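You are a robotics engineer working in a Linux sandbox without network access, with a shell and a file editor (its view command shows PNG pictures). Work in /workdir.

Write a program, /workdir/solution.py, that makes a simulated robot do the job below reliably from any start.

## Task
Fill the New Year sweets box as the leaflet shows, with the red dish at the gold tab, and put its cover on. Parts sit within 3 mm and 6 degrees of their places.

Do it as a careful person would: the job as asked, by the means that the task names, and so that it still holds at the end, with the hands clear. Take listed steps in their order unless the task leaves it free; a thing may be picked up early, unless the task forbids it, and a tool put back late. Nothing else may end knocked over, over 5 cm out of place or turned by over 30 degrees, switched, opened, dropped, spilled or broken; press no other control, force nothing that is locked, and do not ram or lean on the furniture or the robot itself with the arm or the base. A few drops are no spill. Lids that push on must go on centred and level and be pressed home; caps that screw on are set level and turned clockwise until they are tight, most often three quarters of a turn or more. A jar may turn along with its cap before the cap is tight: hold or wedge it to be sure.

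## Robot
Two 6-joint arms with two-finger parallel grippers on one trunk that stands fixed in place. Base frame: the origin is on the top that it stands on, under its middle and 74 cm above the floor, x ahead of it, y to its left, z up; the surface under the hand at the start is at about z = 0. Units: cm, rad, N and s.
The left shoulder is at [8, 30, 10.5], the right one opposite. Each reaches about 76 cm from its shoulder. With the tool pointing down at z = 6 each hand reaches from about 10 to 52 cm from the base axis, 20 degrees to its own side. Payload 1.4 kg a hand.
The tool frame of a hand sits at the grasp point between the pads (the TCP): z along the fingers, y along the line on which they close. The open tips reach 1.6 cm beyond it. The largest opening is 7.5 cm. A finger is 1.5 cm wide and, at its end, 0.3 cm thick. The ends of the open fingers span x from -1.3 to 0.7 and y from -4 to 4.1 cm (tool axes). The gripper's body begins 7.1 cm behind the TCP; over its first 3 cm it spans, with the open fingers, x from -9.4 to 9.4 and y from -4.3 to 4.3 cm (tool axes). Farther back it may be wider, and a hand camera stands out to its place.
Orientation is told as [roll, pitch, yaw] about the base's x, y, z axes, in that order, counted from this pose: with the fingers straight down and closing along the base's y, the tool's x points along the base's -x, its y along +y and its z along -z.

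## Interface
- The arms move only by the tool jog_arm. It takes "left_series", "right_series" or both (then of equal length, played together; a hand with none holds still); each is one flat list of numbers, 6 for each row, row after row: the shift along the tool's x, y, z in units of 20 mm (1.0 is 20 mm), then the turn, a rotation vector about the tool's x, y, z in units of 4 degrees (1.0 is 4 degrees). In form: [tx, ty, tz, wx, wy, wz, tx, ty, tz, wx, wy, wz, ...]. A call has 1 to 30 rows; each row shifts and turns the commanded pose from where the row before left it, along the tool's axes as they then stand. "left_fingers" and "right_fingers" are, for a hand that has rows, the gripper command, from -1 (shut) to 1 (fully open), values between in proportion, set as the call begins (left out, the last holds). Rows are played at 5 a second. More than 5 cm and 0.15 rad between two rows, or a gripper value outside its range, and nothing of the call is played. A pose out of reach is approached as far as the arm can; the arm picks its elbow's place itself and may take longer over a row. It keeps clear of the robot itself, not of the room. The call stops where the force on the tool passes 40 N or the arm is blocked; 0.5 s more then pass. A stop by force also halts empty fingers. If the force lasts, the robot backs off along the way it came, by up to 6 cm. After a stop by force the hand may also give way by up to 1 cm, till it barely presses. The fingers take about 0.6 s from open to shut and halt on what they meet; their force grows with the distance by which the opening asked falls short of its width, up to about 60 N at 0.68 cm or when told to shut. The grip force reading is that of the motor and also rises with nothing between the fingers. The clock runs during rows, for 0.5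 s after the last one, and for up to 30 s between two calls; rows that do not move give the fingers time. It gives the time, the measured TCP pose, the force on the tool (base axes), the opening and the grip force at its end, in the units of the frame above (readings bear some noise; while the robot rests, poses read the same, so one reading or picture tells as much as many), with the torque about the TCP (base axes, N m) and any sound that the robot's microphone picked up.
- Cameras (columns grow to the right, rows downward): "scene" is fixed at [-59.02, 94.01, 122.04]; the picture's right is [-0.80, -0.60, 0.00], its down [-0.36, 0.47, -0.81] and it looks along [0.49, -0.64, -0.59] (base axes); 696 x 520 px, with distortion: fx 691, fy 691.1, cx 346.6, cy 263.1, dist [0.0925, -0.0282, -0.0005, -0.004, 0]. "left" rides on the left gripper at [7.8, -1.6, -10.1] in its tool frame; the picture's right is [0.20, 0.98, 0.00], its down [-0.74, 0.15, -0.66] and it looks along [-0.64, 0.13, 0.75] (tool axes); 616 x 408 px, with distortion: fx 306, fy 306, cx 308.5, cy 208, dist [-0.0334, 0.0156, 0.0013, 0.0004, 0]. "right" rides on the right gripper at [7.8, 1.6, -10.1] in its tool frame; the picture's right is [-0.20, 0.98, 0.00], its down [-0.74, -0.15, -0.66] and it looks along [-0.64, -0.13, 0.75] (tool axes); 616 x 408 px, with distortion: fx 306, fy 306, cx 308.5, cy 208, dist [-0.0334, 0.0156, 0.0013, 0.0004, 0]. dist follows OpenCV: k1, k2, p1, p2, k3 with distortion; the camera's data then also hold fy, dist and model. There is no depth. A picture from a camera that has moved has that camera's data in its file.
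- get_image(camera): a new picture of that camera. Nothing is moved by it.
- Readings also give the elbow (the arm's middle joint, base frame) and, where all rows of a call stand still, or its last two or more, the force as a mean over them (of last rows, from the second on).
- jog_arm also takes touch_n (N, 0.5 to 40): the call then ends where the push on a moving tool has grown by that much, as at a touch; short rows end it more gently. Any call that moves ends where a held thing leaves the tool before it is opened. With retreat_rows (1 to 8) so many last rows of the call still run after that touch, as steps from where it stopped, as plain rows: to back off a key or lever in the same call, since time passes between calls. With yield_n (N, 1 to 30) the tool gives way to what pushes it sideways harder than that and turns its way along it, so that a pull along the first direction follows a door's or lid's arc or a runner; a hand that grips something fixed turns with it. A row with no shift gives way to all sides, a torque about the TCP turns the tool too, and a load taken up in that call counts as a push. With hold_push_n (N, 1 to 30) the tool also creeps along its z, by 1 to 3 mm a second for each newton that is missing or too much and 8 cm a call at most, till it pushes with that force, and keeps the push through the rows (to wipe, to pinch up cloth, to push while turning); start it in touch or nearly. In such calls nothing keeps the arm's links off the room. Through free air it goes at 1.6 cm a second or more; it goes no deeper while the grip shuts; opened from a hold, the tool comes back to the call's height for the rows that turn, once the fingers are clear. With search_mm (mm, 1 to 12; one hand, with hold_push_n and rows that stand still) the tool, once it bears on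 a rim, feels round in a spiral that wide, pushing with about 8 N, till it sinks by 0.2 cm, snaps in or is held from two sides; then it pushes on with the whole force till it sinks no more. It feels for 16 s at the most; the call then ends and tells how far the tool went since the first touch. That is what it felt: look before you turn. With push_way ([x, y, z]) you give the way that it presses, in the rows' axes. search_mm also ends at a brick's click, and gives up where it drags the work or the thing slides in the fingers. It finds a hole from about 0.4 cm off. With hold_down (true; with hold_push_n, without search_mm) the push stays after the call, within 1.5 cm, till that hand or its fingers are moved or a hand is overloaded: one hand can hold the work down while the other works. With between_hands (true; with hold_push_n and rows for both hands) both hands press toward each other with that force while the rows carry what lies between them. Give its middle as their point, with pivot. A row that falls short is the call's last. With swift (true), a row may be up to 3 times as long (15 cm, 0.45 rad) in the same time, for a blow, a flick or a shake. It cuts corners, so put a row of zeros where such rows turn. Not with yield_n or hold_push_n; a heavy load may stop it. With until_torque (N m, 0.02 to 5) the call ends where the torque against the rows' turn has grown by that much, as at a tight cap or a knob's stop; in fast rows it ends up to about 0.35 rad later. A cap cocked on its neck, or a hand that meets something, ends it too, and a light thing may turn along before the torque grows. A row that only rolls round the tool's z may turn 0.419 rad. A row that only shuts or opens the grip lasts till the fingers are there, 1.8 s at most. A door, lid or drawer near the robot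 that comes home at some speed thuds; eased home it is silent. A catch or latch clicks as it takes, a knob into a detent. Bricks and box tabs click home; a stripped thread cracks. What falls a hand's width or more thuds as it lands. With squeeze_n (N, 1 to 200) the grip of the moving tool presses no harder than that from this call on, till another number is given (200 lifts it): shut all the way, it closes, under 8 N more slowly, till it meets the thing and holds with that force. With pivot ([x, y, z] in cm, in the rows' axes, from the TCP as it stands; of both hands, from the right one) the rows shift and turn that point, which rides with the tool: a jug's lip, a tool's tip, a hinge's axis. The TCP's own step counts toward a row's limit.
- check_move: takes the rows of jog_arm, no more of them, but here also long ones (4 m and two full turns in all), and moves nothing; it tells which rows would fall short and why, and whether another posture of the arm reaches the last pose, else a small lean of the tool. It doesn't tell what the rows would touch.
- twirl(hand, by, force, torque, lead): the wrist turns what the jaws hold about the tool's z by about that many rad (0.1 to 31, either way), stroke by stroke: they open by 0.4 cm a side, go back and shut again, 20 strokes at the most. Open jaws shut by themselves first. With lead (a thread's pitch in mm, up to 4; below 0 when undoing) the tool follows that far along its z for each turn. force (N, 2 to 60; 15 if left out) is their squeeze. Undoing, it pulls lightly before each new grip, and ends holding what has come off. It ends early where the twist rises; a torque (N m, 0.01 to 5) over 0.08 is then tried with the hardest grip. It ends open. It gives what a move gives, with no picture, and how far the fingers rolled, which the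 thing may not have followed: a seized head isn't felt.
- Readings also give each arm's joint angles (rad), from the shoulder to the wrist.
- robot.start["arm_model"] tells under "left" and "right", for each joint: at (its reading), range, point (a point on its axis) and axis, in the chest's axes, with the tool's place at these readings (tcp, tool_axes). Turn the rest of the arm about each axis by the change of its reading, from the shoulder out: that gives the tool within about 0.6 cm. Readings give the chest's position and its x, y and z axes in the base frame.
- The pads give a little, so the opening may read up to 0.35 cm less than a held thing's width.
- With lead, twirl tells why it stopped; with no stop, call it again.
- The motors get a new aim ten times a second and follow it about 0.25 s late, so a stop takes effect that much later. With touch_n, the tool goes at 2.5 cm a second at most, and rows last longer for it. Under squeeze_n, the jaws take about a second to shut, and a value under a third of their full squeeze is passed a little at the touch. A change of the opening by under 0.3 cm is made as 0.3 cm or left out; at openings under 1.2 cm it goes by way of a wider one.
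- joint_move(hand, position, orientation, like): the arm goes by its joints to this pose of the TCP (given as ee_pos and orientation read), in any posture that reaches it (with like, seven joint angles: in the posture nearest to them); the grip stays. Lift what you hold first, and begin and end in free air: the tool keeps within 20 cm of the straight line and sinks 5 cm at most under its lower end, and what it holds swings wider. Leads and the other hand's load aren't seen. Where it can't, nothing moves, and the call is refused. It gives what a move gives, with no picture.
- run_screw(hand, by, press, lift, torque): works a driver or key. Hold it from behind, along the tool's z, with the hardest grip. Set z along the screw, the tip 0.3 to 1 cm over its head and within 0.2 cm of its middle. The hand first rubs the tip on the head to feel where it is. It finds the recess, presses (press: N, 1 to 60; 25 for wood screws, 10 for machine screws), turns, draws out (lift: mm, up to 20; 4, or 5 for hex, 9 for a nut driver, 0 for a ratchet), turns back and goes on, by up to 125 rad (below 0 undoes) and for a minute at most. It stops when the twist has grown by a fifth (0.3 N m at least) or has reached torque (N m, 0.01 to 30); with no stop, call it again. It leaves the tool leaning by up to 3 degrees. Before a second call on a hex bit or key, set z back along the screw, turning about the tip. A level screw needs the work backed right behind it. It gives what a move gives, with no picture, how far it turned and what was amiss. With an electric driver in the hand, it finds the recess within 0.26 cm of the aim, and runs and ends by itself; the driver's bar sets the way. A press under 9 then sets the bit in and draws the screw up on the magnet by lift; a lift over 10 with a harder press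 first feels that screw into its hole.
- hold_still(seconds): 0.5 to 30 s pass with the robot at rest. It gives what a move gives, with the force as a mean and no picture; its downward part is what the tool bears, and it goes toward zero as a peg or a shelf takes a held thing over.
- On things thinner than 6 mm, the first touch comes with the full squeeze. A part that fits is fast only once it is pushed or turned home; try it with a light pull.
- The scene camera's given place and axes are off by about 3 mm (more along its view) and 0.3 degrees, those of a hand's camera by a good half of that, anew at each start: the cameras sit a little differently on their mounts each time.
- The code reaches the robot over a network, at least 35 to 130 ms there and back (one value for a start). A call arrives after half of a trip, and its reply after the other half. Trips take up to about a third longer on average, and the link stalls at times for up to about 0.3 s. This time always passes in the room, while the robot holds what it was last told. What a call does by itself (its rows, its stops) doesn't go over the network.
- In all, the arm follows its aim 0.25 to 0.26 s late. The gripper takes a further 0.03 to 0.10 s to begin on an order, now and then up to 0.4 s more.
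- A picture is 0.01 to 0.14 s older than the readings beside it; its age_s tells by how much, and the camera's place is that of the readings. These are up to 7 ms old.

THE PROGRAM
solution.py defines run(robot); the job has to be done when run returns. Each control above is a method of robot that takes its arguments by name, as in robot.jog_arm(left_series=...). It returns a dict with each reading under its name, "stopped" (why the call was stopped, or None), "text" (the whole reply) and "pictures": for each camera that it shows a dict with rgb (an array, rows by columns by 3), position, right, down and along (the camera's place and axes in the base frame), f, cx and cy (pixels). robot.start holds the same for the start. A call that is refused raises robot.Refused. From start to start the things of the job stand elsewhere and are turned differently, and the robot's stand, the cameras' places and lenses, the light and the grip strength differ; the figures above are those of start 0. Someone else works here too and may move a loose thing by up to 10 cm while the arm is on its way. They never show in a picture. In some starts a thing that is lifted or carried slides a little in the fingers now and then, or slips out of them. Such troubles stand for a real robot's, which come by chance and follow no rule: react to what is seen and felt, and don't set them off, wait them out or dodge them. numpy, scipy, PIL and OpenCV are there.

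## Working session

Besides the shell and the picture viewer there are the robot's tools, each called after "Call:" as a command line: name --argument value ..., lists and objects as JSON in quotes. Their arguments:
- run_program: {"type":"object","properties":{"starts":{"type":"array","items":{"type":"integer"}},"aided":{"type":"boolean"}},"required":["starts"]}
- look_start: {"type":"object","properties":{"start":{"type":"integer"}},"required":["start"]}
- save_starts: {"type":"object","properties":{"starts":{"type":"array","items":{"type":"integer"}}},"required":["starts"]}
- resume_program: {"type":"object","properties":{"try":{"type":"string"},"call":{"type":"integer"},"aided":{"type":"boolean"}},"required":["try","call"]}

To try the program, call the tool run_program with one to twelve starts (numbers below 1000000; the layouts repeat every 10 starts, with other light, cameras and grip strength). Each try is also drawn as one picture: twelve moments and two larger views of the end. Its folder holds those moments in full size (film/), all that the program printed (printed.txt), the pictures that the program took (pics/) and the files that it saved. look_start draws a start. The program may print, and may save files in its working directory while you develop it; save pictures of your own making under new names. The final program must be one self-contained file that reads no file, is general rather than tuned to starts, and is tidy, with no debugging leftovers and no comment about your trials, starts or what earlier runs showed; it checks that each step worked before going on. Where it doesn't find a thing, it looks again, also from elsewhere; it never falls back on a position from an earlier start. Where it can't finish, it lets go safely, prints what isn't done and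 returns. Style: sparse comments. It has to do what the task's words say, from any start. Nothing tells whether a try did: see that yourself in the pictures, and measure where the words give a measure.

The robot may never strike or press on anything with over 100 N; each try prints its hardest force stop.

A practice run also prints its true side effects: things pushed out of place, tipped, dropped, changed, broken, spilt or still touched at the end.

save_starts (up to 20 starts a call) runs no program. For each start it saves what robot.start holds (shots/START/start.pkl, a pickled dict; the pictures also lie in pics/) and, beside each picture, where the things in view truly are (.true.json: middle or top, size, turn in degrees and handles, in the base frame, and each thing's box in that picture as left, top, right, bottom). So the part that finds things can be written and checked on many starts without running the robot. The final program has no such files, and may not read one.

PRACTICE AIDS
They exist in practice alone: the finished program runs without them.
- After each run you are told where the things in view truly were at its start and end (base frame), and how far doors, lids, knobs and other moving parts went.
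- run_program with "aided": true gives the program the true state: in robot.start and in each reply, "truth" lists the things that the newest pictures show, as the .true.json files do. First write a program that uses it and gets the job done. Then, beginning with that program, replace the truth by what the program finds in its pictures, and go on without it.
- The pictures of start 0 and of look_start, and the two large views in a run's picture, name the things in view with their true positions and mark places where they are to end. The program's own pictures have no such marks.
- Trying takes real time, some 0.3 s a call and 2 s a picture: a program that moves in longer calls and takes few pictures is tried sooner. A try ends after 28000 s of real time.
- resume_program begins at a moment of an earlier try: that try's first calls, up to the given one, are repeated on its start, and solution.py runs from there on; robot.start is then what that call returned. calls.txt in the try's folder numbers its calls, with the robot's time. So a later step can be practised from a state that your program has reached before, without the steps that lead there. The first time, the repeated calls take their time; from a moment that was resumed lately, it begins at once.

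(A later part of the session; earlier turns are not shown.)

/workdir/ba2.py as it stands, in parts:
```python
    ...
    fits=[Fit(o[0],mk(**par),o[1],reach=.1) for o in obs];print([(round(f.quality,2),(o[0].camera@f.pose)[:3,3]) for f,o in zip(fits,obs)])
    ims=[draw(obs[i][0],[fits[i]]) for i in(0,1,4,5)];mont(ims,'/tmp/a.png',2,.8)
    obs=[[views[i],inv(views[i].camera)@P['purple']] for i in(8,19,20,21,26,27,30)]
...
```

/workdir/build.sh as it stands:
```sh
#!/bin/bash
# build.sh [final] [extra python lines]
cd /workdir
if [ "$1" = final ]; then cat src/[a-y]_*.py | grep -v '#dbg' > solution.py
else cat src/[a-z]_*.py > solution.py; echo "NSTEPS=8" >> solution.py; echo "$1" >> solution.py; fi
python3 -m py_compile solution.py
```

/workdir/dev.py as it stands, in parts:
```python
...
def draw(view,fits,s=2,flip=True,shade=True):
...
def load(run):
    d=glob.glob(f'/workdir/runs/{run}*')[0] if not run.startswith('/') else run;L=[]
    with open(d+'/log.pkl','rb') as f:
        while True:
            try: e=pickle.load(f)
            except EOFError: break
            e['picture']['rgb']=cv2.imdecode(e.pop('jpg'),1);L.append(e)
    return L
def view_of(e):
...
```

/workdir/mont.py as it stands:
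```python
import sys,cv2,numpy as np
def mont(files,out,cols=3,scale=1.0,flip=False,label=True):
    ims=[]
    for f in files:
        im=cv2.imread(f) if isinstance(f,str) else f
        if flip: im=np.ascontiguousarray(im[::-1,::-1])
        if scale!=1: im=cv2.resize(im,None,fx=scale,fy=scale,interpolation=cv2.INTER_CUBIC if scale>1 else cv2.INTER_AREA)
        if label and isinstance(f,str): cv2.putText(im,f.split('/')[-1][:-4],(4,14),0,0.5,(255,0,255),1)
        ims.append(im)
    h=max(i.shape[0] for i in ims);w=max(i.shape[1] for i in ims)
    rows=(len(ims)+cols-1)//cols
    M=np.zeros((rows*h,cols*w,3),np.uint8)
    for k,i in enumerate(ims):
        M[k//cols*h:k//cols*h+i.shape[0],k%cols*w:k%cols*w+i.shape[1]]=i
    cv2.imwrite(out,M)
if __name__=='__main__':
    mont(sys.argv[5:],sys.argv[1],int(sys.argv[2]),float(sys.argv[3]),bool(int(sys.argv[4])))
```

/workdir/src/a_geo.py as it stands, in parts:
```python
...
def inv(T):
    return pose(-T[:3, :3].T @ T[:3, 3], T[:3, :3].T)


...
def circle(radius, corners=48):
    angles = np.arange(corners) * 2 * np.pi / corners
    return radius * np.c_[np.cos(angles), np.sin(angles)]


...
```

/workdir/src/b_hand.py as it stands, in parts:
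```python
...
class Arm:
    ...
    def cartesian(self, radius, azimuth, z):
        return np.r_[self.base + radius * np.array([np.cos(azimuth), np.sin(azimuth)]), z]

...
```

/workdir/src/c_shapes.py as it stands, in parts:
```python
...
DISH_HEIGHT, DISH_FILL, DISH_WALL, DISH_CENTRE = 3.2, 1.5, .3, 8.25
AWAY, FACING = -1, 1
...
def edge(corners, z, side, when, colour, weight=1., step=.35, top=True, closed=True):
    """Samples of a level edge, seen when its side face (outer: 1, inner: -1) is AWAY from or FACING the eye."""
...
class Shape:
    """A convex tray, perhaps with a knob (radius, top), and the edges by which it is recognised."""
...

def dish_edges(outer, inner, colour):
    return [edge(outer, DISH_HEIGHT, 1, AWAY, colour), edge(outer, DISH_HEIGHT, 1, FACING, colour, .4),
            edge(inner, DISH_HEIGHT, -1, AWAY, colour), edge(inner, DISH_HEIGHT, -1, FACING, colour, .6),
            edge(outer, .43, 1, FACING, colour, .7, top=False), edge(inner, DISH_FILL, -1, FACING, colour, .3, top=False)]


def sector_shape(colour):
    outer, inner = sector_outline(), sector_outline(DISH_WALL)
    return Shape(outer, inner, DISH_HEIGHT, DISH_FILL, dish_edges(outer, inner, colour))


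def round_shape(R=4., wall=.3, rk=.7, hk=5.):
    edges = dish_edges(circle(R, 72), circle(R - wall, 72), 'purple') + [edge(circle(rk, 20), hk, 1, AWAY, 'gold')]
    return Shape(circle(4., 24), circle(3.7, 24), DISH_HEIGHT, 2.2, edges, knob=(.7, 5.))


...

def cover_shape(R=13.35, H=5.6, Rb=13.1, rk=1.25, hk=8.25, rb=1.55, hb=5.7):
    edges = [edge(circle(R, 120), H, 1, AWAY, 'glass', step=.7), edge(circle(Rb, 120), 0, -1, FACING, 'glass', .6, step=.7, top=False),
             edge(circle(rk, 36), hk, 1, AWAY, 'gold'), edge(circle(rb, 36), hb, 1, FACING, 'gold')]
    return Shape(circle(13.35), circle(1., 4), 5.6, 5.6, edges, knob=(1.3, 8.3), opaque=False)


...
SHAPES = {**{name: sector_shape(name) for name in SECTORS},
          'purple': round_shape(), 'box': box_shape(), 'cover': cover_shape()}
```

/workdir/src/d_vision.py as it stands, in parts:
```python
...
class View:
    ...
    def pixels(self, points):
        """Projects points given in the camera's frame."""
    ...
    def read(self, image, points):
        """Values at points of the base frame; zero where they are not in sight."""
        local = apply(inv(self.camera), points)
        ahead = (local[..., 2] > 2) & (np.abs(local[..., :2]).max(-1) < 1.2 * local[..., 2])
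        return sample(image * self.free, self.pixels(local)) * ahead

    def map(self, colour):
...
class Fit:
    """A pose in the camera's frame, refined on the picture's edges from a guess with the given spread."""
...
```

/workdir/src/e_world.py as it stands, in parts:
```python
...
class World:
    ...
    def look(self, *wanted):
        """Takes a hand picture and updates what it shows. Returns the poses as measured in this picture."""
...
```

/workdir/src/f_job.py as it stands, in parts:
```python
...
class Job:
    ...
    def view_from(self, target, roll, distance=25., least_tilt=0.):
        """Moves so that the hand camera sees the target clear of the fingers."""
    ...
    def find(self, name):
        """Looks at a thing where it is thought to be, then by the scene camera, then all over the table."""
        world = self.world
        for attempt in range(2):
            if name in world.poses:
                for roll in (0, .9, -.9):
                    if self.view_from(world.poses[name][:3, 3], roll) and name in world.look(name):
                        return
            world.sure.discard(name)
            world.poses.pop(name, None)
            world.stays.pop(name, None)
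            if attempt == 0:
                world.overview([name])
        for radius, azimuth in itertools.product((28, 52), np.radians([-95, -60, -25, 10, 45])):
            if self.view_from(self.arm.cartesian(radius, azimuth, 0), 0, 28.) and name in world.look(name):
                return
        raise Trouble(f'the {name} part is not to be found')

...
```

```bash
cd /workdir && python3 - <<'E'
import re
s=open('src/c_shapes.py').read()
s=s.replace('''def dish_edges(outer, inner, colour):
    return [edge(outer, DISH_HEIGHT, 1, AWAY, colour), edge(outer, DISH_HEIGHT, 1, FACING, colour, .4),
            edge(inner, DISH_HEIGHT, -1, AWAY, colour), edge(inner, DISH_HEIGHT, -1, FACING, colour, .6),
''','''def dish_edges(outer, inner, height, colour):
    return [edge(outer, height, 1, AWAY, colour), edge(outer, height, 1, FACING, colour, .4),
            edge(inner, height, -1, AWAY, colour), edge(inner, height, -1, FACING, colour, .6),
''')
s=s.replace("dish_edges(outer, inner, colour))","dish_edges(outer, inner, DISH_HEIGHT, colour))")
s=s.replace('''def round_shape(R=4., wall=.3, rk=.7, hk=5.):
    edges = dish_edges(circle(R, 72), circle(R - wall, 72), 'purple') + [edge(circle(rk, 20), hk, 1, AWAY, 'gold')]
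    return Shape(circle(4., 24), circle(3.7, 24), DISH_HEIGHT, 2.2, edges, knob=(.7, 5.))
''','''def round_shape():
    edges = dish_edges(circle(4., 72), circle(3.68, 72), 3., 'purple') + [edge(circle(.775, 20), 5., 1, AWAY, 'gold')]
    return Shape(circle(4., 24), circle(3.68, 24), 3., 2.2, edges, knob=(.78, 5.))
''')
s=s.replace("def cover_shape(R=13.35, H=5.6, Rb=13.1, rk=1.25, hk=8.25, rb=1.55, hb=5.7):","def cover_shape(R=13.35, H=5.56, Rb=13.1, rk=1.26, hk=8.3, rb=1.585, hb=5.87):")
open('src/c_shapes.py','w').write(s)
E
./build.sh "NSTEPS=0"
```

```text
(no output)
```

Call:
run_program --starts '[0,1,2]'

```text
start 0: the program crashed; ended at 93 s after 61 calls; force stops 0; side effects: none; picture: runs/008_start0/film.png
truly, at the start (base frame, cm): lacquer sweets box middle [29.0, -21.0, 1.5], turned -87.0 degrees; ginger dish middle [29.8, -64.0, 1.6], turned -102.0 degrees; lotus seed dish middle [47.0, -45.7, 1.6], turned 178.0 degrees; coconut dish middle [17.7, -42.3, 1.6], turned -175.0 degrees; melon seed dish middle [46.6, -62.1, 1.6], turned 4.0 degrees; kumquat dish middle [4.6, -59.8, 1.6], turned -125.0 degrees; winter melon dish middle [33.2, -43.4, 1.6], turned -106.0 degrees; peanut dish middle [50.0, -9.0, 2.5], turned -89.0 degrees; sweets box cover middle [28.5, 11.9, 4.2], turned -177.0 degrees
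truly, at the end (base frame, cm): lacquer sweets box middle [29.0, -21.0, 1.5], turned -87.0 degrees; ginger dish middle [29.8, -64.0, 1.6], turned -102.0 degrees; lotus seed dish middle [47.0, -45.7, 1.6], turned 178.0 degrees; coconut dish middle [17.7, -42.3, 1.6], turned -175.0 degrees; melon seed dish middle [46.6, -62.1, 1.6], turned 4.0 degrees; kumquat dish middle [4.6, -59.8, 1.6], turned -125.0 degrees; winter melon dish middle [33.2, -43.4, 1.6], turned -106.0 degrees; peanut dish middle [50.0, -9.0, 2.5], turned -89.0 degrees; sweets box cover middle [28.5, 11.9, 4.2], turned -177.0 degrees; leaflet middle [65.2, -28.0, 13.3], turned -90.0 degrees
leaflet 0.09
LOOK 1 t 11.2 tcp [ 26.93 -19.02  14.3 ] box:0.94/256
tab [0.   0.   0.   0.84 0.   0.  ]
LOOK 2 t 15.0 tcp [ 29.57 -21.53  14.64] box:0.78/236
LOOK 3 t 21.1 tcp [ 27.04 -17.03  14.66] box:0.87/226
LOOK 4 t 28.9 tcp [ 31.2  -21.39  14.78] purple:0.79/77 box:0.81/213
LOOK 5 t 38.8 tcp [ 29.28 -16.69  14.7 ] green:0.76/76 box:0.79/210
  new stay red inf
LOOK 6 t 44.6 tcp [ 30.52 -40.12  14.74] red:0.67/108 pink:0.94/105 box:0.93/46
LOOK 7 t 49.0 tcp [  4.73 -55.94  14.71] white:0.88/128
LOOK 8 t 53.7 tcp [ 41.12 -55.59  13.74] red:0.80/52 yellow:0.77/113
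LOOK 10 t 58.3 tcp [  5.54 -52.56  17.26] red:0.93/54 white:0.89/97
LOOK 11 t 60.9 tcp [ 19.6  -49.1   17.42] red:0.70/41 green:0.83/44 yellow:0.63/102 white:0.90/124 pink:0.96/98
LOOK 12 t 63.6 tcp [ 29.15 -38.19  17.3 ] red:0.66/106 pink:0.81/99 box:0.90/71
LOOK 13 t 66.3 tcp [ 30.88 -24.02  17.51] green:0.63/103 yellow:0.74/62 pink:0.75/122 purple:0.64/92 box:0.94/240
  new stay cover inf
LOOK 14 t 69.0 tcp [ 24.3  -11.18  17.27] box:0.94/248 cover:0.69/60
LOOK 15 t 77.6 tcp [  4.03 -71.64  15.99] 
LOOK 16 t 81.3 tcp [ 29.14 -65.87  15.81] red:0.81/46 yellow:0.81/57
LOOK 17 t 85.1 tcp [ 46.8  -46.49  15.68] green:0.89/68 yellow:0.74/120
LOOK 18 t 88.9 tcp [ 50.22 -20.53  15.67] purple:0.92/69
LOOK 19 t 92.8 tcp [37.91  2.72 15.03] purple:0.84/120 cover:0.73/58
Traceback (most recent call last):
  File "solution.py", line 1187, in run
    job.survey()
    ~~~~~~~~~~^^
  File "solution.py", line 1018, in survey
    self.find(name)
    ~~~~~~~~~^^^^^^
  File "solution.py", line 1002, in find
    raise Trouble(f'the {name} part is not to be found')
<run_path>.Trouble: the blue part is not to be found

start 1: the program ran to its end; ended at 53 s after 29 calls; force stops 0; side effects: none; picture: runs/008_start1/film.png
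truly, at the start (base frame, cm): lacquer sweets box middle [26.9, -24.2, 1.5], turned -92.0 degrees; ginger dish middle [30.6, -61.7, 1.6], turned -86.0 degrees; lotus seed dish middle [45.1, -50.0, 1.6], turned -109.0 degrees; coconut dish middle [20.7, -46.0, 1.6], turned -95.0 degrees; melon seed dish middle [48.2, -69.8, 1.6], turned 66.0 degrees; kumquat dish middle [14.1, -59.9, 1.6], turned 5.0 degrees; winter melon dish middle [31.1, -45.8, 1.6], turned -91.0 degrees; peanut dish middle [48.8, -4.1, 2.5], turned -74.0 degrees; sweets box cover middle [42.0, 17.3, 4.2], turned -6.0 degrees
truly, at the end (base frame, cm): lacquer sweets box middle [26.9, -24.2, 1.5], turned -92.0 degrees; ginger dish middle [30.6, -61.7, 1.6], turned -86.0 degrees; lotus seed dish middle [45.1, -50.0, 1.6], turned -109.0 degrees; coconut dish middle [20.7, -46.0, 1.6], turned -95.0 degrees; melon seed dish middle [48.2, -69.8, 1.6], turned 66.0 degrees; kumquat dish middle [14.1, -59.9, 1.6], turned 5.0 degrees; peanut dish middle [48.8, -4.1, 2.5], turned -74.0 degrees; sweets box cover middle [42.0, 17.3, 4.2], turned -6.0 degrees; folded pink t-shirt middle [25.3, 90.7, 5.2], turned -90.0 degrees; folded white t-shirt middle [26.0, 90.7, 3.1], turned -89.0 degrees; folded blue t-shirt middle [24.7, 91.3, 1.0], turned -91.0 degrees
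leaflet 0.07
LOOK 1 t 10.8 tcp [ 24.69 -21.26  14.77] box:0.94/258
tab [0.   0.   0.   0.94 0.   0.  ]
LOOK 2 t 14.4 tcp [ 27.32 -24.94  14.83] box:0.80/215
LOOK 3 t 20.4 tcp [ 26.23 -20.42  14.78] box:0.84/222
LOOK 4 t 28.2 tcp [ 28.78 -25.01  14.84] purple:0.69/100 box:0.82/222
LOOK 5 t 38.0 tcp [ 27.26 -20.42  14.78] green:0.64/104 box:0.81/216
LOOK 6 t 43.6 tcp [ 27.09 -56.93  14.04] red:0.83/108 green:0.82/83 yellow:0.63/63 white:0.90/62
LOOK 7 t 46.4 tcp [ 18.68 -43.51  14.9 ] green:0.61/102 blue:0.84/118 white:0.84/137 pink:0.73/109 box:0.95/44
LOOK 8 t 53.1 tcp [37.12 11.06 12.61] cover:0.66/83
cal [ 0.29  0.28 -5.95  4.59  0.25  1.36] [-0.54  1.19 -2.47] [0.2  0.09 0.06] [0.07 0.12 0.04]
red [ 30.35 -60.67] 3.93
green [ 44.9  -48.73] -18.77
blue [ 20.42 -44.8 ] -4.25
yellow [ 48.12 -69.09] 156.76
white [ 13.72 -58.85] 94.65
pink [ 30.9  -44.56] -1.03
purple [48.44 -2.6 ] -92.58
box [ 27.5  -22.92] 178.52
cover [41.09 18.32] 77.83

start 2: the program ran to its end; ended at 59 s after 33 calls; force stops 0; side effects: none; picture: runs/008_start2/film.png
truly, at the start (base frame, cm): lacquer sweets box middle [26.2, -24.2, 1.5], turned -90.0 degrees; ginger dish middle [28.9, -62.8, 1.6], turned 76.0 degrees; lotus seed dish middle [51.2, -55.6, 1.6], turned -16.0 degrees; coconut dish middle [7.1, -50.7, 1.6], turned -115.0 degrees; melon seed dish middle [55.6, -70.9, 1.6], turned -70.0 degrees; kumquat dish middle [7.1, -65.7, 1.6], turned -98.0 degrees; winter melon dish middle [35.3, -45.7, 1.6], turned -80.0 degrees; peanut dish middle [48.9, -14.8, 2.5], turned -88.0 degrees; sweets box cover middle [35.3, 10.8, 4.2], turned 175.0 degrees
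truly, at the end (base frame, cm): lacquer sweets box middle [26.2, -24.2, 1.5], turned -90.0 degrees; ginger dish middle [28.9, -62.8, 1.6], turned 76.0 degrees; lotus seed dish middle [51.2, -55.6, 1.6], turned -16.0 degrees; coconut dish middle [7.1, -50.7, 1.6], turned -115.0 degrees; melon seed dish middle [55.6, -70.9, 1.6], turned -70.0 degrees; kumquat dish middle [7.1, -65.7, 1.6], turned -98.0 degrees; winter melon dish middle [35.3, -45.7, 1.6], turned -80.0 degrees; sweets box cover middle [35.3, 10.8, 4.2], turned 175.0 degrees; leaflet middle [65.9, -25.0, 13.3], turned -90.0 degrees
leaflet 0.09
LOOK 1 t 11.2 tcp [ 23.9  -21.68  15.12] box:0.95/261
tab [0.   0.   0.   0.96 0.   0.  ]
LOOK 2 t 15.0 tcp [ 26.64 -25.1   14.73] box:0.81/218
LOOK 3 t 21.2 tcp [ 25.14 -20.37  14.83] box:0.84/226
LOOK 4 t 29.3 tcp [ 28.16 -24.87  14.72] purple:0.88/71 box:0.82/224
LOOK 5 t 39.1 tcp [ 26.77 -20.5   14.76] green:0.66/111 pink:0.78/51 box:0.79/212
  new stay white inf
LOOK 6 t 44.8 tcp [ 26.02 -57.09  14.04] red:0.85/118 green:0.78/79 yellow:0.67/108 white:0.91/62
LOOK 7 t 48.1 tcp [  7.23 -47.32  14.66] red:0.77/114 blue:0.78/97
LOOK 8 t 56.0 tcp [32.02  5.72 13.56] 
LOOK 9 t 58.9 tcp [34.54  5.66 13.28] cover:0.65/81
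cal [-0.29 -0.05 -1.89  2.77 -1.    1.59] [ 0.25  1.16 -0.57] [ 0.12  0.02 -0.01] [0.18 0.21 0.14]
red [ 28.71 -61.68] 166.38
green [ 51.03 -54.48] 73.34
blue [  6.79 -49.41] -24.66
yellow [ 55.69 -70.06] 20.59
pink [ 35.07 -44.41] 9.81
purple [ 48.76 -13.27] -46.63
box [ 26.95 -22.9 ] -179.71
cover [35.2  12.76] -39.03
white [  6.73 -64.96] -8.9
```

```bash
cd /workdir && cat > show.py <<'E'
"""show.py run idx... : draws logged views with their fits"""
from dev import *
run=sys.argv[1];L=load(run);ims=[]
for i in map(int,sys.argv[2:]):
    e=L[i];v=view_of(e)
    fits=[]
    for n,(P,q,c,x) in e['fits'].items():
        loc=inv(v.camera)
        others=[(SHAPES[o],loc@T) for o,T in e['poses'].items() if o!=n and o in e['sure']]
        f=Fit(v,SHAPES[n],P,others,spread=(.01,.01,.01,.001,.001,.001),reach=.1);fits.append(f)
    im=draw(v,fits,s=1.5 if e['q'] is not None else 1.2,flip=e['q'] is not None)
    for n,(P,q,c,x) in e['fits'].items():
        p=v.pixels(P[:3,3])*1.5;p=(np.array(im.shape[1::-1])-p).clip(20,[im.shape[1]-80,im.shape[0]-10])
        cv2.putText(im,f'{n} {q:.2f}',tuple(int(t) for t in p),0,.55,(255,255,0),2)
    cv2.putText(im,str(i),(5,25),0,.8,(0,255,255),2)
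    c=np.zeros((624,924,3),np.uint8);c[:im.shape[0],:im.shape[1]]=im[:624,:924];ims.append(c)
while len(ims)%2 and len(ims)>1: ims.append(ims[0]*0)
cv2.imwrite('/tmp/a.png',np.vstack([np.hstack(ims[i:i+2]) for i in range(0,len(ims),2)]))
E
python3 show.py 008_start0 0 6 10 11
```

```text
(no output)
```

View /tmp/a.png

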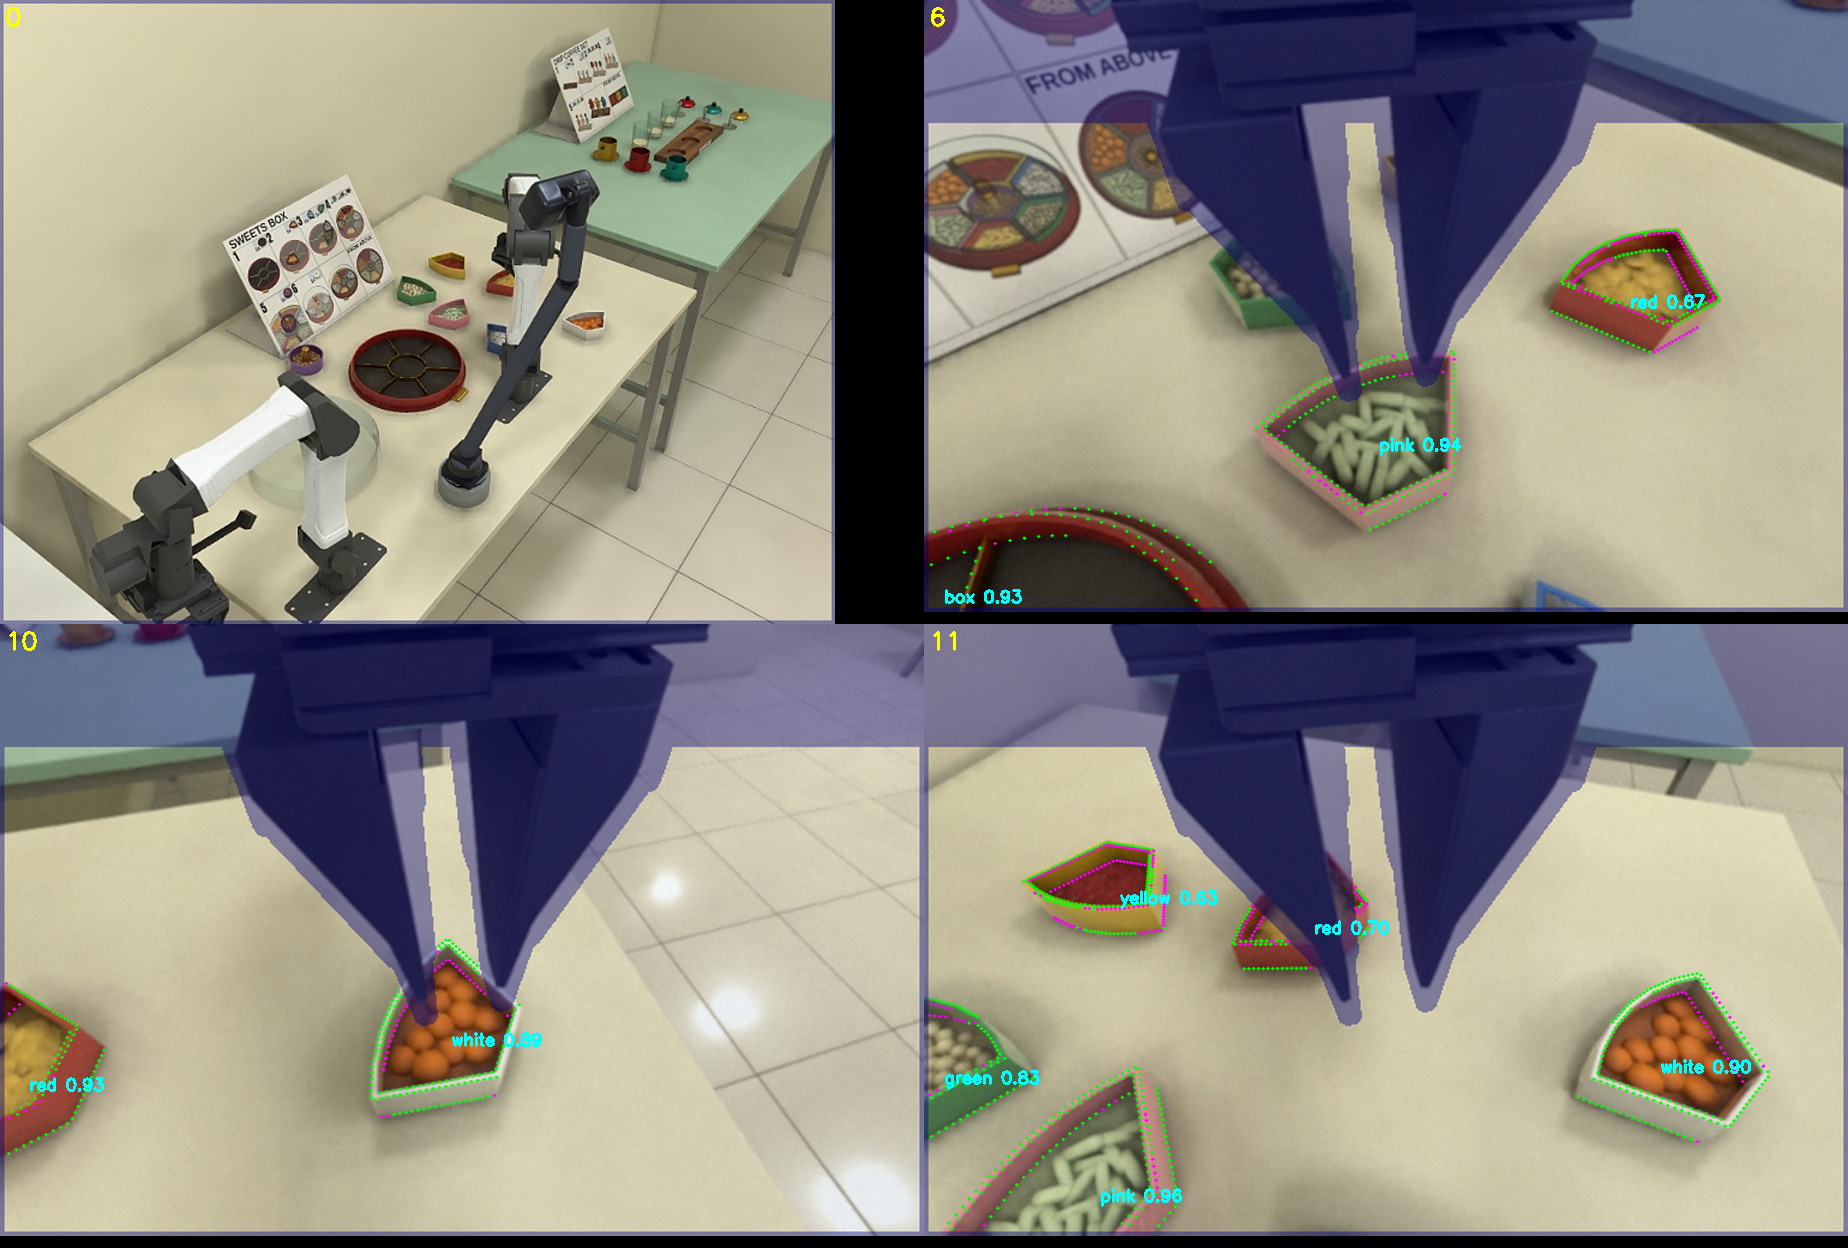

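```bash
cd /workdir && python3 - <<'E'
s=open('src/f_job.py').read()
s=s.replace('''        for radius, azimuth in itertools.product((28, 52), np.radians([-95, -60, -25, 10, 45])):
            if self.view_from(self.arm.cartesian(radius, azimuth, 0), 0, 28.) and name in world.look(name):
''','''        sweep = [(26, azimuth, -1.5) for azimuth in (-.9, -1.5, -.3, .3, .9)] + [(50, azimuth, 0) for azimuth in (.9, .3, -.3, -.9, -1.5)]
        for radius, azimuth, roll in sweep:
            if self.view_from(self.arm.cartesian(radius, azimuth, 0), roll, 28.) and name in world.look(name):
''')
open('src/f_job.py','w').write(s)
E
./build.sh "NSTEPS=2"
```

```text
(no output)
```

Call:
run_program --starts '[1,0]'

```text
start 1: the program ran to its end; ended at 141 s after 94 calls; force stops 0; side effects: none; picture: runs/009_start1/film.png
truly, at the start (base frame, cm): lacquer sweets box middle [26.9, -24.2, 1.5], turned -92.0 degrees; ginger dish middle [30.6, -61.7, 1.6], turned -86.0 degrees; lotus seed dish middle [45.1, -50.0, 1.6], turned -109.0 degrees; coconut dish middle [20.7, -46.0, 1.6], turned -95.0 degrees; melon seed dish middle [48.2, -69.8, 1.6], turned 66.0 degrees; kumquat dish middle [14.1, -59.9, 1.6], turned 5.0 degrees; winter melon dish middle [31.1, -45.8, 1.6], turned -91.0 degrees; peanut dish middle [48.8, -4.1, 2.5], turned -74.0 degrees; sweets box cover middle [42.0, 17.3, 4.2], turned -6.0 degrees
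truly, at the end (base frame, cm): lacquer sweets box middle [26.9, -24.2, 1.5], turned -92.0 degrees; ginger dish middle [19.5, -24.1, 2.6], turned 88.0 degrees; lotus seed dish middle [40.1, -54.3, 1.6], turned -105.0 degrees; coconut dish middle [31.8, -31.5, 2.6], turned -153.0 degrees; melon seed dish middle [48.2, -69.8, 1.6], turned 66.0 degrees; kumquat dish middle [14.1, -59.9, 1.6], turned 5.0 degrees; winter melon dish middle [31.1, -45.8, 1.6], turned -91.0 degrees; peanut dish middle [48.8, -4.1, 2.5], turned -74.0 degrees; sweets box cover middle [42.0, 17.3, 4.2], turned -6.0 degrees; leaflet middle [65.9, -26.4, 13.3], turned -92.0 degrees
.1, 0.4, -1.8] 0.25
  lower 0.0 [ 0.33 -0.04  2.98] [-0.1, -0.2, 5.8] 0.25
left 0.3
  follow red [(np.float64(0.75), 89)]
LOOK 16 t 99.9 tcp [ 22.73 -23.47   4.73] box:0.88/113 red:0.75/89
bottom [0.03 0.14 0.25 0.01 0.   0.  ]
  new stay box inf
  follow red [(np.float64(0.54), 73), (np.float64(0.58), 79)]
LOOK 17 t 104.6 tcp [ 22.53 -23.52   9.38] box:0.92/160 red:0.58/79
seated red [-0.33  2.04  0.48] [ 1.64  2.48 -0.07]
plan blue 33 direct 2.44
LOOK 18 t 112.8 tcp [ 19.54 -48.5    7.85] blue:0.97/106 white:0.90/147 pink:0.89/121
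pick blue [-0.05 -0.18  0.04 -0.    0.   -0.  ] grasp [-0.49 -4.    3.5 ] 0.0
  arrive [0.54 1.32 0.64] [ 6.   -3.16 -6.2   1.1   2.09  4.88]
  lower 1.13 [-0.07  0.71  0.98] [0.0, -0.8, 1.1] 2.05
  lower 0.0 [-0.4  -0.71  1.27] [-1.0, -0.4, 0.1] 2.05
gripped 0.25 54.5 [0.3, 0.9, 2.2] [-0.8  -0.21  0.35]
  follow blue [(np.float64(0.84), 87)]
  new stay green 6.85
LOOK 19 t 120.8 tcp [ 19.46 -49.19   8.47] green:0.69/64 white:0.90/148 pink:0.88/91 blue:0.84/87
in hand [-1.69 -1.23  2.55] [-0.77  1.46 -0.02] 0.25
  follow blue [(np.float64(0.9), 91)]
LOOK 20 t 124.7 tcp [ 27.71 -31.42   8.55] green:0.64/86 pink:0.81/46 box:0.58/53 blue:0.90/91
  arrive [-3.57 -0.8  -1.94] [ 6.66 -2.13 -3.25  7.94 10.85  4.09]
  arrive [-1.36 -1.92 -0.53] [ 2.09  1.18 -4.85 12.16 14.58  1.59]
  arrive [ 1.24 -0.47  0.76] [ 1.15 -0.03 -6.14  9.47 13.5  -0.35]
  arrive [ 0.54  0.25 -1.09] [ 2.91  2.96 -5.5   7.16 14.21  1.92]
  follow blue [(np.float64(0.94), 94)]
LOOK 21 t 130.4 tcp [ 27.9  -31.39   8.21] green:0.63/76 pink:0.83/55 box:0.56/51 blue:0.94/94
insert 4.7 0 [-1.01  0.2  36.67] [-0.07  0.27  0.06]
  lower 1.0 [-1.23  1.29 -0.61] [0.2, -0.1, -1.1] 0.25
  lower 0.0 [-0.7   0.19 -0.  ] [-0.4, 0.5, -0.5] 0.25
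  follow blue [(np.float64(0.81), 81)]
LOOK 22 t 133.0 tcp [ 27.82 -31.52   6.21] green:0.76/61 pink:0.82/52 box:0.53/47 blue:0.81/81
insert 2.65 0 [-0.45 -0.42 17.31] [0.14 0.34 0.01]
  lower 1.23 [-0.78  1.3  -0.56] [0.6, 0.0, -0.4] 0.25
  lower 0.61 [-0.22  1.22  0.21] [0.6, 0.4, -0.9] 0.25
  lower 0.0 [-0.65  0.82  1.59] [0.8, -0.8, 1.3] 0.25
left 0.16
  follow blue [(np.float64(0.82), 82)]
LOOK 23 t 136.8 tcp [ 27.82 -31.49   4.51] green:0.90/42 pink:0.73/38 box:0.57/47 blue:0.82/82
bottom [ 0.05 -0.04  0.06  0.01 -0.   -0.  ]
  new stay box inf
  follow blue [(np.float64(0.97), 104)]
LOOK 24 t 140.8 tcp [ 27.81 -31.47   8.96] green:0.55/69 pink:0.88/35 box:0.69/49 blue:0.97/104
seated blue [ 0.88 -0.3  -0.52] [ 0.9  -0.21 -0.17]

start 0: the program ran to its end; ended at 165 s after 115 calls; force stops 0; side effects: none; picture: runs/009_start0/film.png
truly, at the start (base frame, cm): lacquer sweets box middle [29.0, -21.0, 1.5], turned -87.0 degrees; ginger dish middle [29.8, -64.0, 1.6], turned -102.0 degrees; lotus seed dish middle [47.0, -45.7, 1.6], turned 178.0 degrees; coconut dish middle [17.7, -42.3, 1.6], turned -175.0 degrees; melon seed dish middle [46.6, -62.1, 1.6], turned 4.0 degrees; kumquat dish middle [4.6, -59.8, 1.6], turned -125.0 degrees; winter melon dish middle [33.2, -43.4, 1.6], turned -106.0 degrees; peanut dish middle [50.0, -9.0, 2.5], turned -89.0 degrees; sweets box cover middle [28.5, 11.9, 4.2], turned -177.0 degrees
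truly, at the end (base frame, cm): lacquer sweets box middle [29.0, -21.0, 1.5], turned -87.0 degrees; ginger dish middle [21.6, -21.4, 2.6], turned 93.0 degrees; lotus seed dish middle [47.0, -45.7, 1.6], turned 178.0 degrees; coconut dish middle [34.4, -28.0, 2.6], turned -147.0 degrees; melon seed dish middle [46.6, -62.1, 1.6], turned 4.0 degrees; kumquat dish middle [4.6, -59.8, 1.6], turned -125.0 degrees; winter melon dish middle [33.2, -43.4, 1.6], turned -106.0 degrees; peanut dish middle [50.0, -9.0, 2.5], turned -89.0 degrees; sweets box cover middle [28.5, 11.9, 4.2], turned -177.0 degrees; leaflet middle [65.2, -28.0, 13.3], turned -90.0 degrees
  -19.9    8.86] purple:0.63/86 box:0.89/155 red:0.56/74
seated red [0.77 0.56 0.88] [0.13 0.83 0.  ]
plan blue 19 direct 2.35
LOOK 26 t 130.9 tcp [ 21.46 -39.91   8.13] green:0.64/98 blue:0.80/94 white:0.92/69 pink:0.80/94
pick blue [-0.01 -0.08 -0.02 -0.    0.   -0.  ] grasp [-0.49  4.    3.5 ] 0.0
  arrive [-0.34  0.91  0.8 ] [ 7.13 -9.03 -5.78 -0.99  4.29  1.55]
  lower 1.14 [-0.14  0.43  0.63] [0.0, -0.5, 0.9] 2.03
  lower 0.0 [-0.06 -0.62  0.55] [0.3, 0.4, 0.2] 2.03
gripped 0.23 59.9 [0.8, 0.7, 2.8] [ 0.21 -0.44  0.55]
  follow blue [(np.float64(0.86), 82)]
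LOOK 27 t 139.2 tcp [ 21.23 -40.03   8.78] green:0.65/92 white:0.86/80 pink:0.78/125 blue:0.86/82
in hand [-0.94 -0.3   0.15] [ 0.18  0.74 -0.42] 0.23
  follow blue [(np.float64(0.89), 85)]
LOOK 28 t 143.6 tcp [ 36.99 -23.57   8.84] green:0.68/48 pink:0.64/84 box:0.80/78 blue:0.89/85
  arrive [ 1.75 -0.58 -2.24] [ 8.16 -7.33 -2.21 -9.58  8.48  4.45]
  arrive [1.26 0.43 0.88] [ 7.25 -6.39 -6.25 -9.2   5.02  3.04]
  arrive [-0.09 -0.12 -2.69] [  7.74  -3.67  -1.47 -14.51   6.44   2.95]
  arrive [-0.5   0.77 -1.28] [  8.72  -1.81   0.67 -15.7    4.75   3.41]
  follow blue [(np.float64(0.93), 88)]
LOOK 29 t 149.5 tcp [ 36.91 -23.39   8.21] pink:0.65/84 box:0.85/85 blue:0.93/88
insert 4.7 0 [-1.3   0.43 34.85] [ 0.3  -0.5   0.81]
  lower 0.91 [-0.71 -0.75  1.29] [-0.3, -0.1, -0.9] 0.23
  lower 0.0 [ 0.96 -1.49  2.32] [0.5, -0.5, -0.6] 0.23
  follow blue [(np.float64(0.93), 89)]
LOOK 30 t 152.2 tcp [ 37.14 -23.7    6.61] pink:0.74/96 box:0.74/70 blue:0.93/89
insert 2.65 0 [ 1.86  0.22 19.4 ] [0.06 0.02 0.28]
  arrive [ 0.48 -1.33  0.4 ] [  6.93  -1.61  -3.19 -11.12   9.06   1.74]
  arrive [0.46 0.99 0.47] [ 8.54 -0.43 -6.11 -9.25  8.64  5.98]
  arrive [-0.18  0.22 -0.9 ] [  8.52   1.09  -4.92 -11.     6.01  -1.13]
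  follow blue [(np.float64(0.95), 88)]
LOOK 31 t 156.6 tcp [ 37.05 -23.57   6.28] pink:0.72/90 box:0.80/69 blue:0.95/88
insert 2.65 1 [-0.25  0.53 15.74] [0.   0.28 0.48]
  lower 1.11 [ 0.11 -0.8   1.48] [-0.1, 1.0, -0.8] 0.23
  lower 0.55 [-0.46 -0.53  0.55] [0.4, 0.4, -2.1] 0.23
  lower 0.0 [-0.14 -0.16  2.98] [0.6, 0.3, 0.9] 0.23
left 0.3
  follow blue [(np.float64(0.85), 82)]
LOOK 32 t 160.4 tcp [ 37.03 -23.68   4.88] pink:0.78/87 box:0.70/62 blue:0.85/82
bottom [ 0.13 -0.06  0.21 -0.   -0.   -0.  ]
  new stay box inf
  follow blue [(np.float64(0.87), 100)]
LOOK 33 t 164.5 tcp [ 36.86 -23.64   9.3 ] pink:0.58/84 box:0.78/75 blue:0.87/100
seated blue [ 0.52 -0.77  2.62] [-0.44  0.71  0.34]
```

```bash
cd /workdir && cat runs/009_start1/printed.txt | head -90; python3 show.py 009_start1 14 17 21 24
```

```text
leaflet 0.07
LOOK 1 t 10.6 tcp [ 24.68 -21.21  14.7 ] box:0.96/258
tab [0.   0.   0.   0.93 0.   0.  ]
LOOK 2 t 14.3 tcp [ 27.43 -24.99  14.87] box:0.80/217
LOOK 3 t 20.3 tcp [ 26.27 -20.38  14.87] box:0.84/224
LOOK 4 t 28.1 tcp [ 28.75 -25.05  15.01] purple:0.72/103 box:0.83/224
LOOK 5 t 37.6 tcp [ 27.17 -20.36  14.81] green:0.63/101 box:0.82/220
LOOK 6 t 43.0 tcp [ 27.11 -56.74  14.05] red:0.85/110 green:0.81/85 yellow:0.61/59 white:0.91/64
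LOOK 7 t 45.8 tcp [ 18.77 -43.48  14.89] green:0.58/97 blue:0.84/115 white:0.86/141 pink:0.72/107 box:0.89/41
LOOK 8 t 52.7 tcp [36.72 11.4  12.63] 
LOOK 9 t 55.4 tcp [39.49 10.84 12.07] cover:0.71/86
cal [ 0.34  0.38 -6.12  4.71  0.27  1.37] [-0.56  1.14 -2.48] [0.2  0.08 0.07] [0.08 0.14 0.05]
red [ 30.33 -60.68] 3.95
green [ 44.88 -48.75] -18.96
blue [ 20.43 -44.88] -4.19
yellow [ 48.09 -69.09] 156.32
white [ 13.7  -58.89] 94.71
pink [ 30.9  -44.62] -0.89
purple [48.46 -2.52] 25.64
box [ 27.5  -22.97] 178.54
cover [41.11 18.59] -110.23
plan red 26 direct 1.99
LOOK 10 t 66.7 tcp [ 26.9 -60.3   7.6] red:0.81/110 yellow:0.73/49 white:0.91/101
pick red [ 0.   -0.21  0.07 -0.   -0.   -0.01] grasp [-3.6   0.76  3.5 ] 0.0
  arrive [1.69 0.72 2.68] [ 4.21  0.41 -8.8   7.83  1.39 -0.02]
  arrive [ 0.32 -0.05 -1.04] [ 5.78  0.51 -6.18  4.55  4.44  2.56]
  lower 1.05 [-0.36 -0.65  1.52] [0.6, 0.5, 0.4] 2.0
  lower 0.0 [-0.22 -0.81  3.44] [0.2, -0.3, 1.3] 2.0
gripped 0.25 55.2 [0.1, -1.4, 2.8] [ 0.5  -0.85  2.84]
  follow red [(np.float64(0.65), 75), (np.float64(0.8), 95)]
LOOK 11 t 75.9 tcp [ 26.57 -60.39   9.18] yellow:0.65/47 white:0.90/115 red:0.80/95
in hand [-1.77 -3.41  0.45] [-0.64  0.5  -0.34] 0.25
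  follow red [(np.float64(0.85), 100)]
LOOK 12 t 85.3 tcp [ 22.87 -23.42   9.18] box:0.95/163 red:0.85/100
  arrive [-0.07  1.45 -0.62] [ 7.52 -3.23 -4.69  0.71  1.69  4.78]
  arrive [1.82 0.08 0.89] [ 3.65 -3.93 -7.53 -0.84  0.22 -1.41]
  arrive [-0.57  0.67 -0.34] [ 7.21 -5.64 -5.31 -2.79  0.75  2.88]
  arrive [ 0.27 -0.49 -0.14] [ 4.44 -5.82 -4.9  -3.46  0.05  1.57]
  follow red [(np.float64(0.87), 103)]
LOOK 13 t 90.8 tcp [ 22.8  -23.52   8.3 ] box:0.95/157 red:0.87/103
insert 4.7 0 [ 1.16  0.08 36.82] [ 0.17 -0.11  0.25]
  lower 1.02 [-1.03 -0.69 -1.27] [-0.6, 0.3, -1.0] 0.25
  lower 0.0 [-0.76 -0.65 -0.73] [0.4, 0.2, -1.5] 0.25
  follow red [(np.float64(0.81), 97)]
LOOK 14 t 93.5 tcp [ 22.71 -23.58   6.2 ] box:0.88/129 red:0.81/97
insert 2.65 0 [ 1.7   1.46 16.03] [ 0.22 -0.2   0.15]
  arrive [ 0.81 -0.1  -0.28] [ 3.63 -6.15 -1.66 -6.75  1.01 -2.35]
  arrive [-0.11  0.19  0.31] [ 3.99 -6.92 -2.18 -5.53  0.05 -4.83]
  follow red [(np.float64(0.8), 87)]
LOOK 15 t 96.3 tcp [ 22.78 -23.44   6.25] box:0.90/132 red:0.80/87
insert 2.65 1 [ 0.55 -0.07 16.88] [ 0.16 -0.29  0.14]
  lower 1.25 [ 0.31 -0.21  0.08] [-0.5, 0.1, -1.6] 0.25
  lower 0.62 [-0.31 -0.37 -0.32] [-0.1, 0.4, -1.8] 0.25
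  lower 0.0 [ 0.33 -0.04  2.98] [-0.1, -0.2, 5.8] 0.25
left 0.3
  follow red [(np.float64(0.75), 89)]
LOOK 16 t 99.9 tcp [ 22.73 -23.47   4.73] box:0.88/113 red:0.75/89
bottom [0.03 0.14 0.25 0.01 0.   0.  ]
  new stay box inf
  follow red [(np.float64(0.54), 73), (np.float64(0.58), 79)]
LOOK 17 t 104.6 tcp [ 22.53 -23.52   9.38] box:0.92/160 red:0.58/79
seated red [-0.33  2.04  0.48] [ 1.64  2.48 -0.07]
plan blue 33 direct 2.44
LOOK 18 t 112.8 tcp [ 19.54 -48.5    7.85] blue:0.97/106 white:0.90/147 pink:0.89/121
pick blue [-0.05 -0.18  0.04 -0.    0.   -0.  ] grasp [-0.49 -4.    3.5 ] 0.0
  arrive [0.54 1.32 0.64] [ 6.   -3.16 -6.2   1.1   2.09  4.88]
  lower 1.13 [-0.07  0.71  0.98] [0.0, -0.8, 1.1] 2.05
  lower 0.0 [-0.4  -0.71  1.27] [-1.0, -0.4, 0.1] 2.05
gripped 0.25 54.5 [0.3, 0.9, 2.2] [-0.8  -0.21  0.35]
  follow blue [(np.float64(0.84), 87)]
  new stay green 6.85
LOOK 19 t 120.8 tcp [ 19.46 -49.19   8.47] green:0.69/64 white:0.90/148 pink:0.88/91 blue:0.84/87
in hand [-1.69 -1.23  2.55] [-0.77  1.46 -0.02] 0.25
  follow blue [(np.float64(0.9), 91)]
LOOK 20 t 124.7 tcp [ 27.71 -31.42   8.55] green:0.64/86 pink:0.81/46 box:0.58/53 blue:0.90/91
  arrive [-3.57 -0.8  -1.94] [ 6.66 -2.13 -3.25  7.94 10.85  4.09]
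  arrive [-1.36 -1.92 -0.53] [ 2.09  1.18 -4.85 12.16 14.58  1.59]
  arrive [ 1.24 -0.47  0.76] [ 1.15 -0.03 -6.14  9.47 13.5  -0.35]
  arrive [ 0.54  0.25 -1.09] [ 2.91  2.96 -5.5   7.16 14.21  1.92]
  follow blue [(np.float64(0.94), 94)]
LOOK 21 t 130.4 tcp [ 27.9  -31.39   8.21] green:0.63/76 pink:0.83/55 box:0.56/51 blue:0.94/94
insert 4.7 0 [-1.01  0.2  36.67] [-0.07  0.27  0.06]
  lower 1.0 [-1.23  1.29 -0.61] [0.2, -0.1, -1.1] 0.25
  lower 0.0 [-0.7   0.19 -0.  ] [-0.4, 0.5, -0.5] 0.25
  follow blue [(np.float64(0.81), 81)]
LOOK 22 t 133.0 tcp [ 27.82 -31.52   6.21] green:0.76/61 pink:0.82/52 box:0.53/47 blue:0.81/81
insert 2.65 0 [-0.45 -0.42 17.31] [0.14 0.34 0.01]
  lower 1.23 [-0.78  1.3  -0.56] [0.6, 0.0, -0.4] 0.25
  lower 0.61 [-0.22  1.22  0.21] [0.6, 0.4, -0.9] 0.25
  lower 0.0 [-0.65  0.82  1.59] [0.8, -0.8, 1.3] 0.25
```

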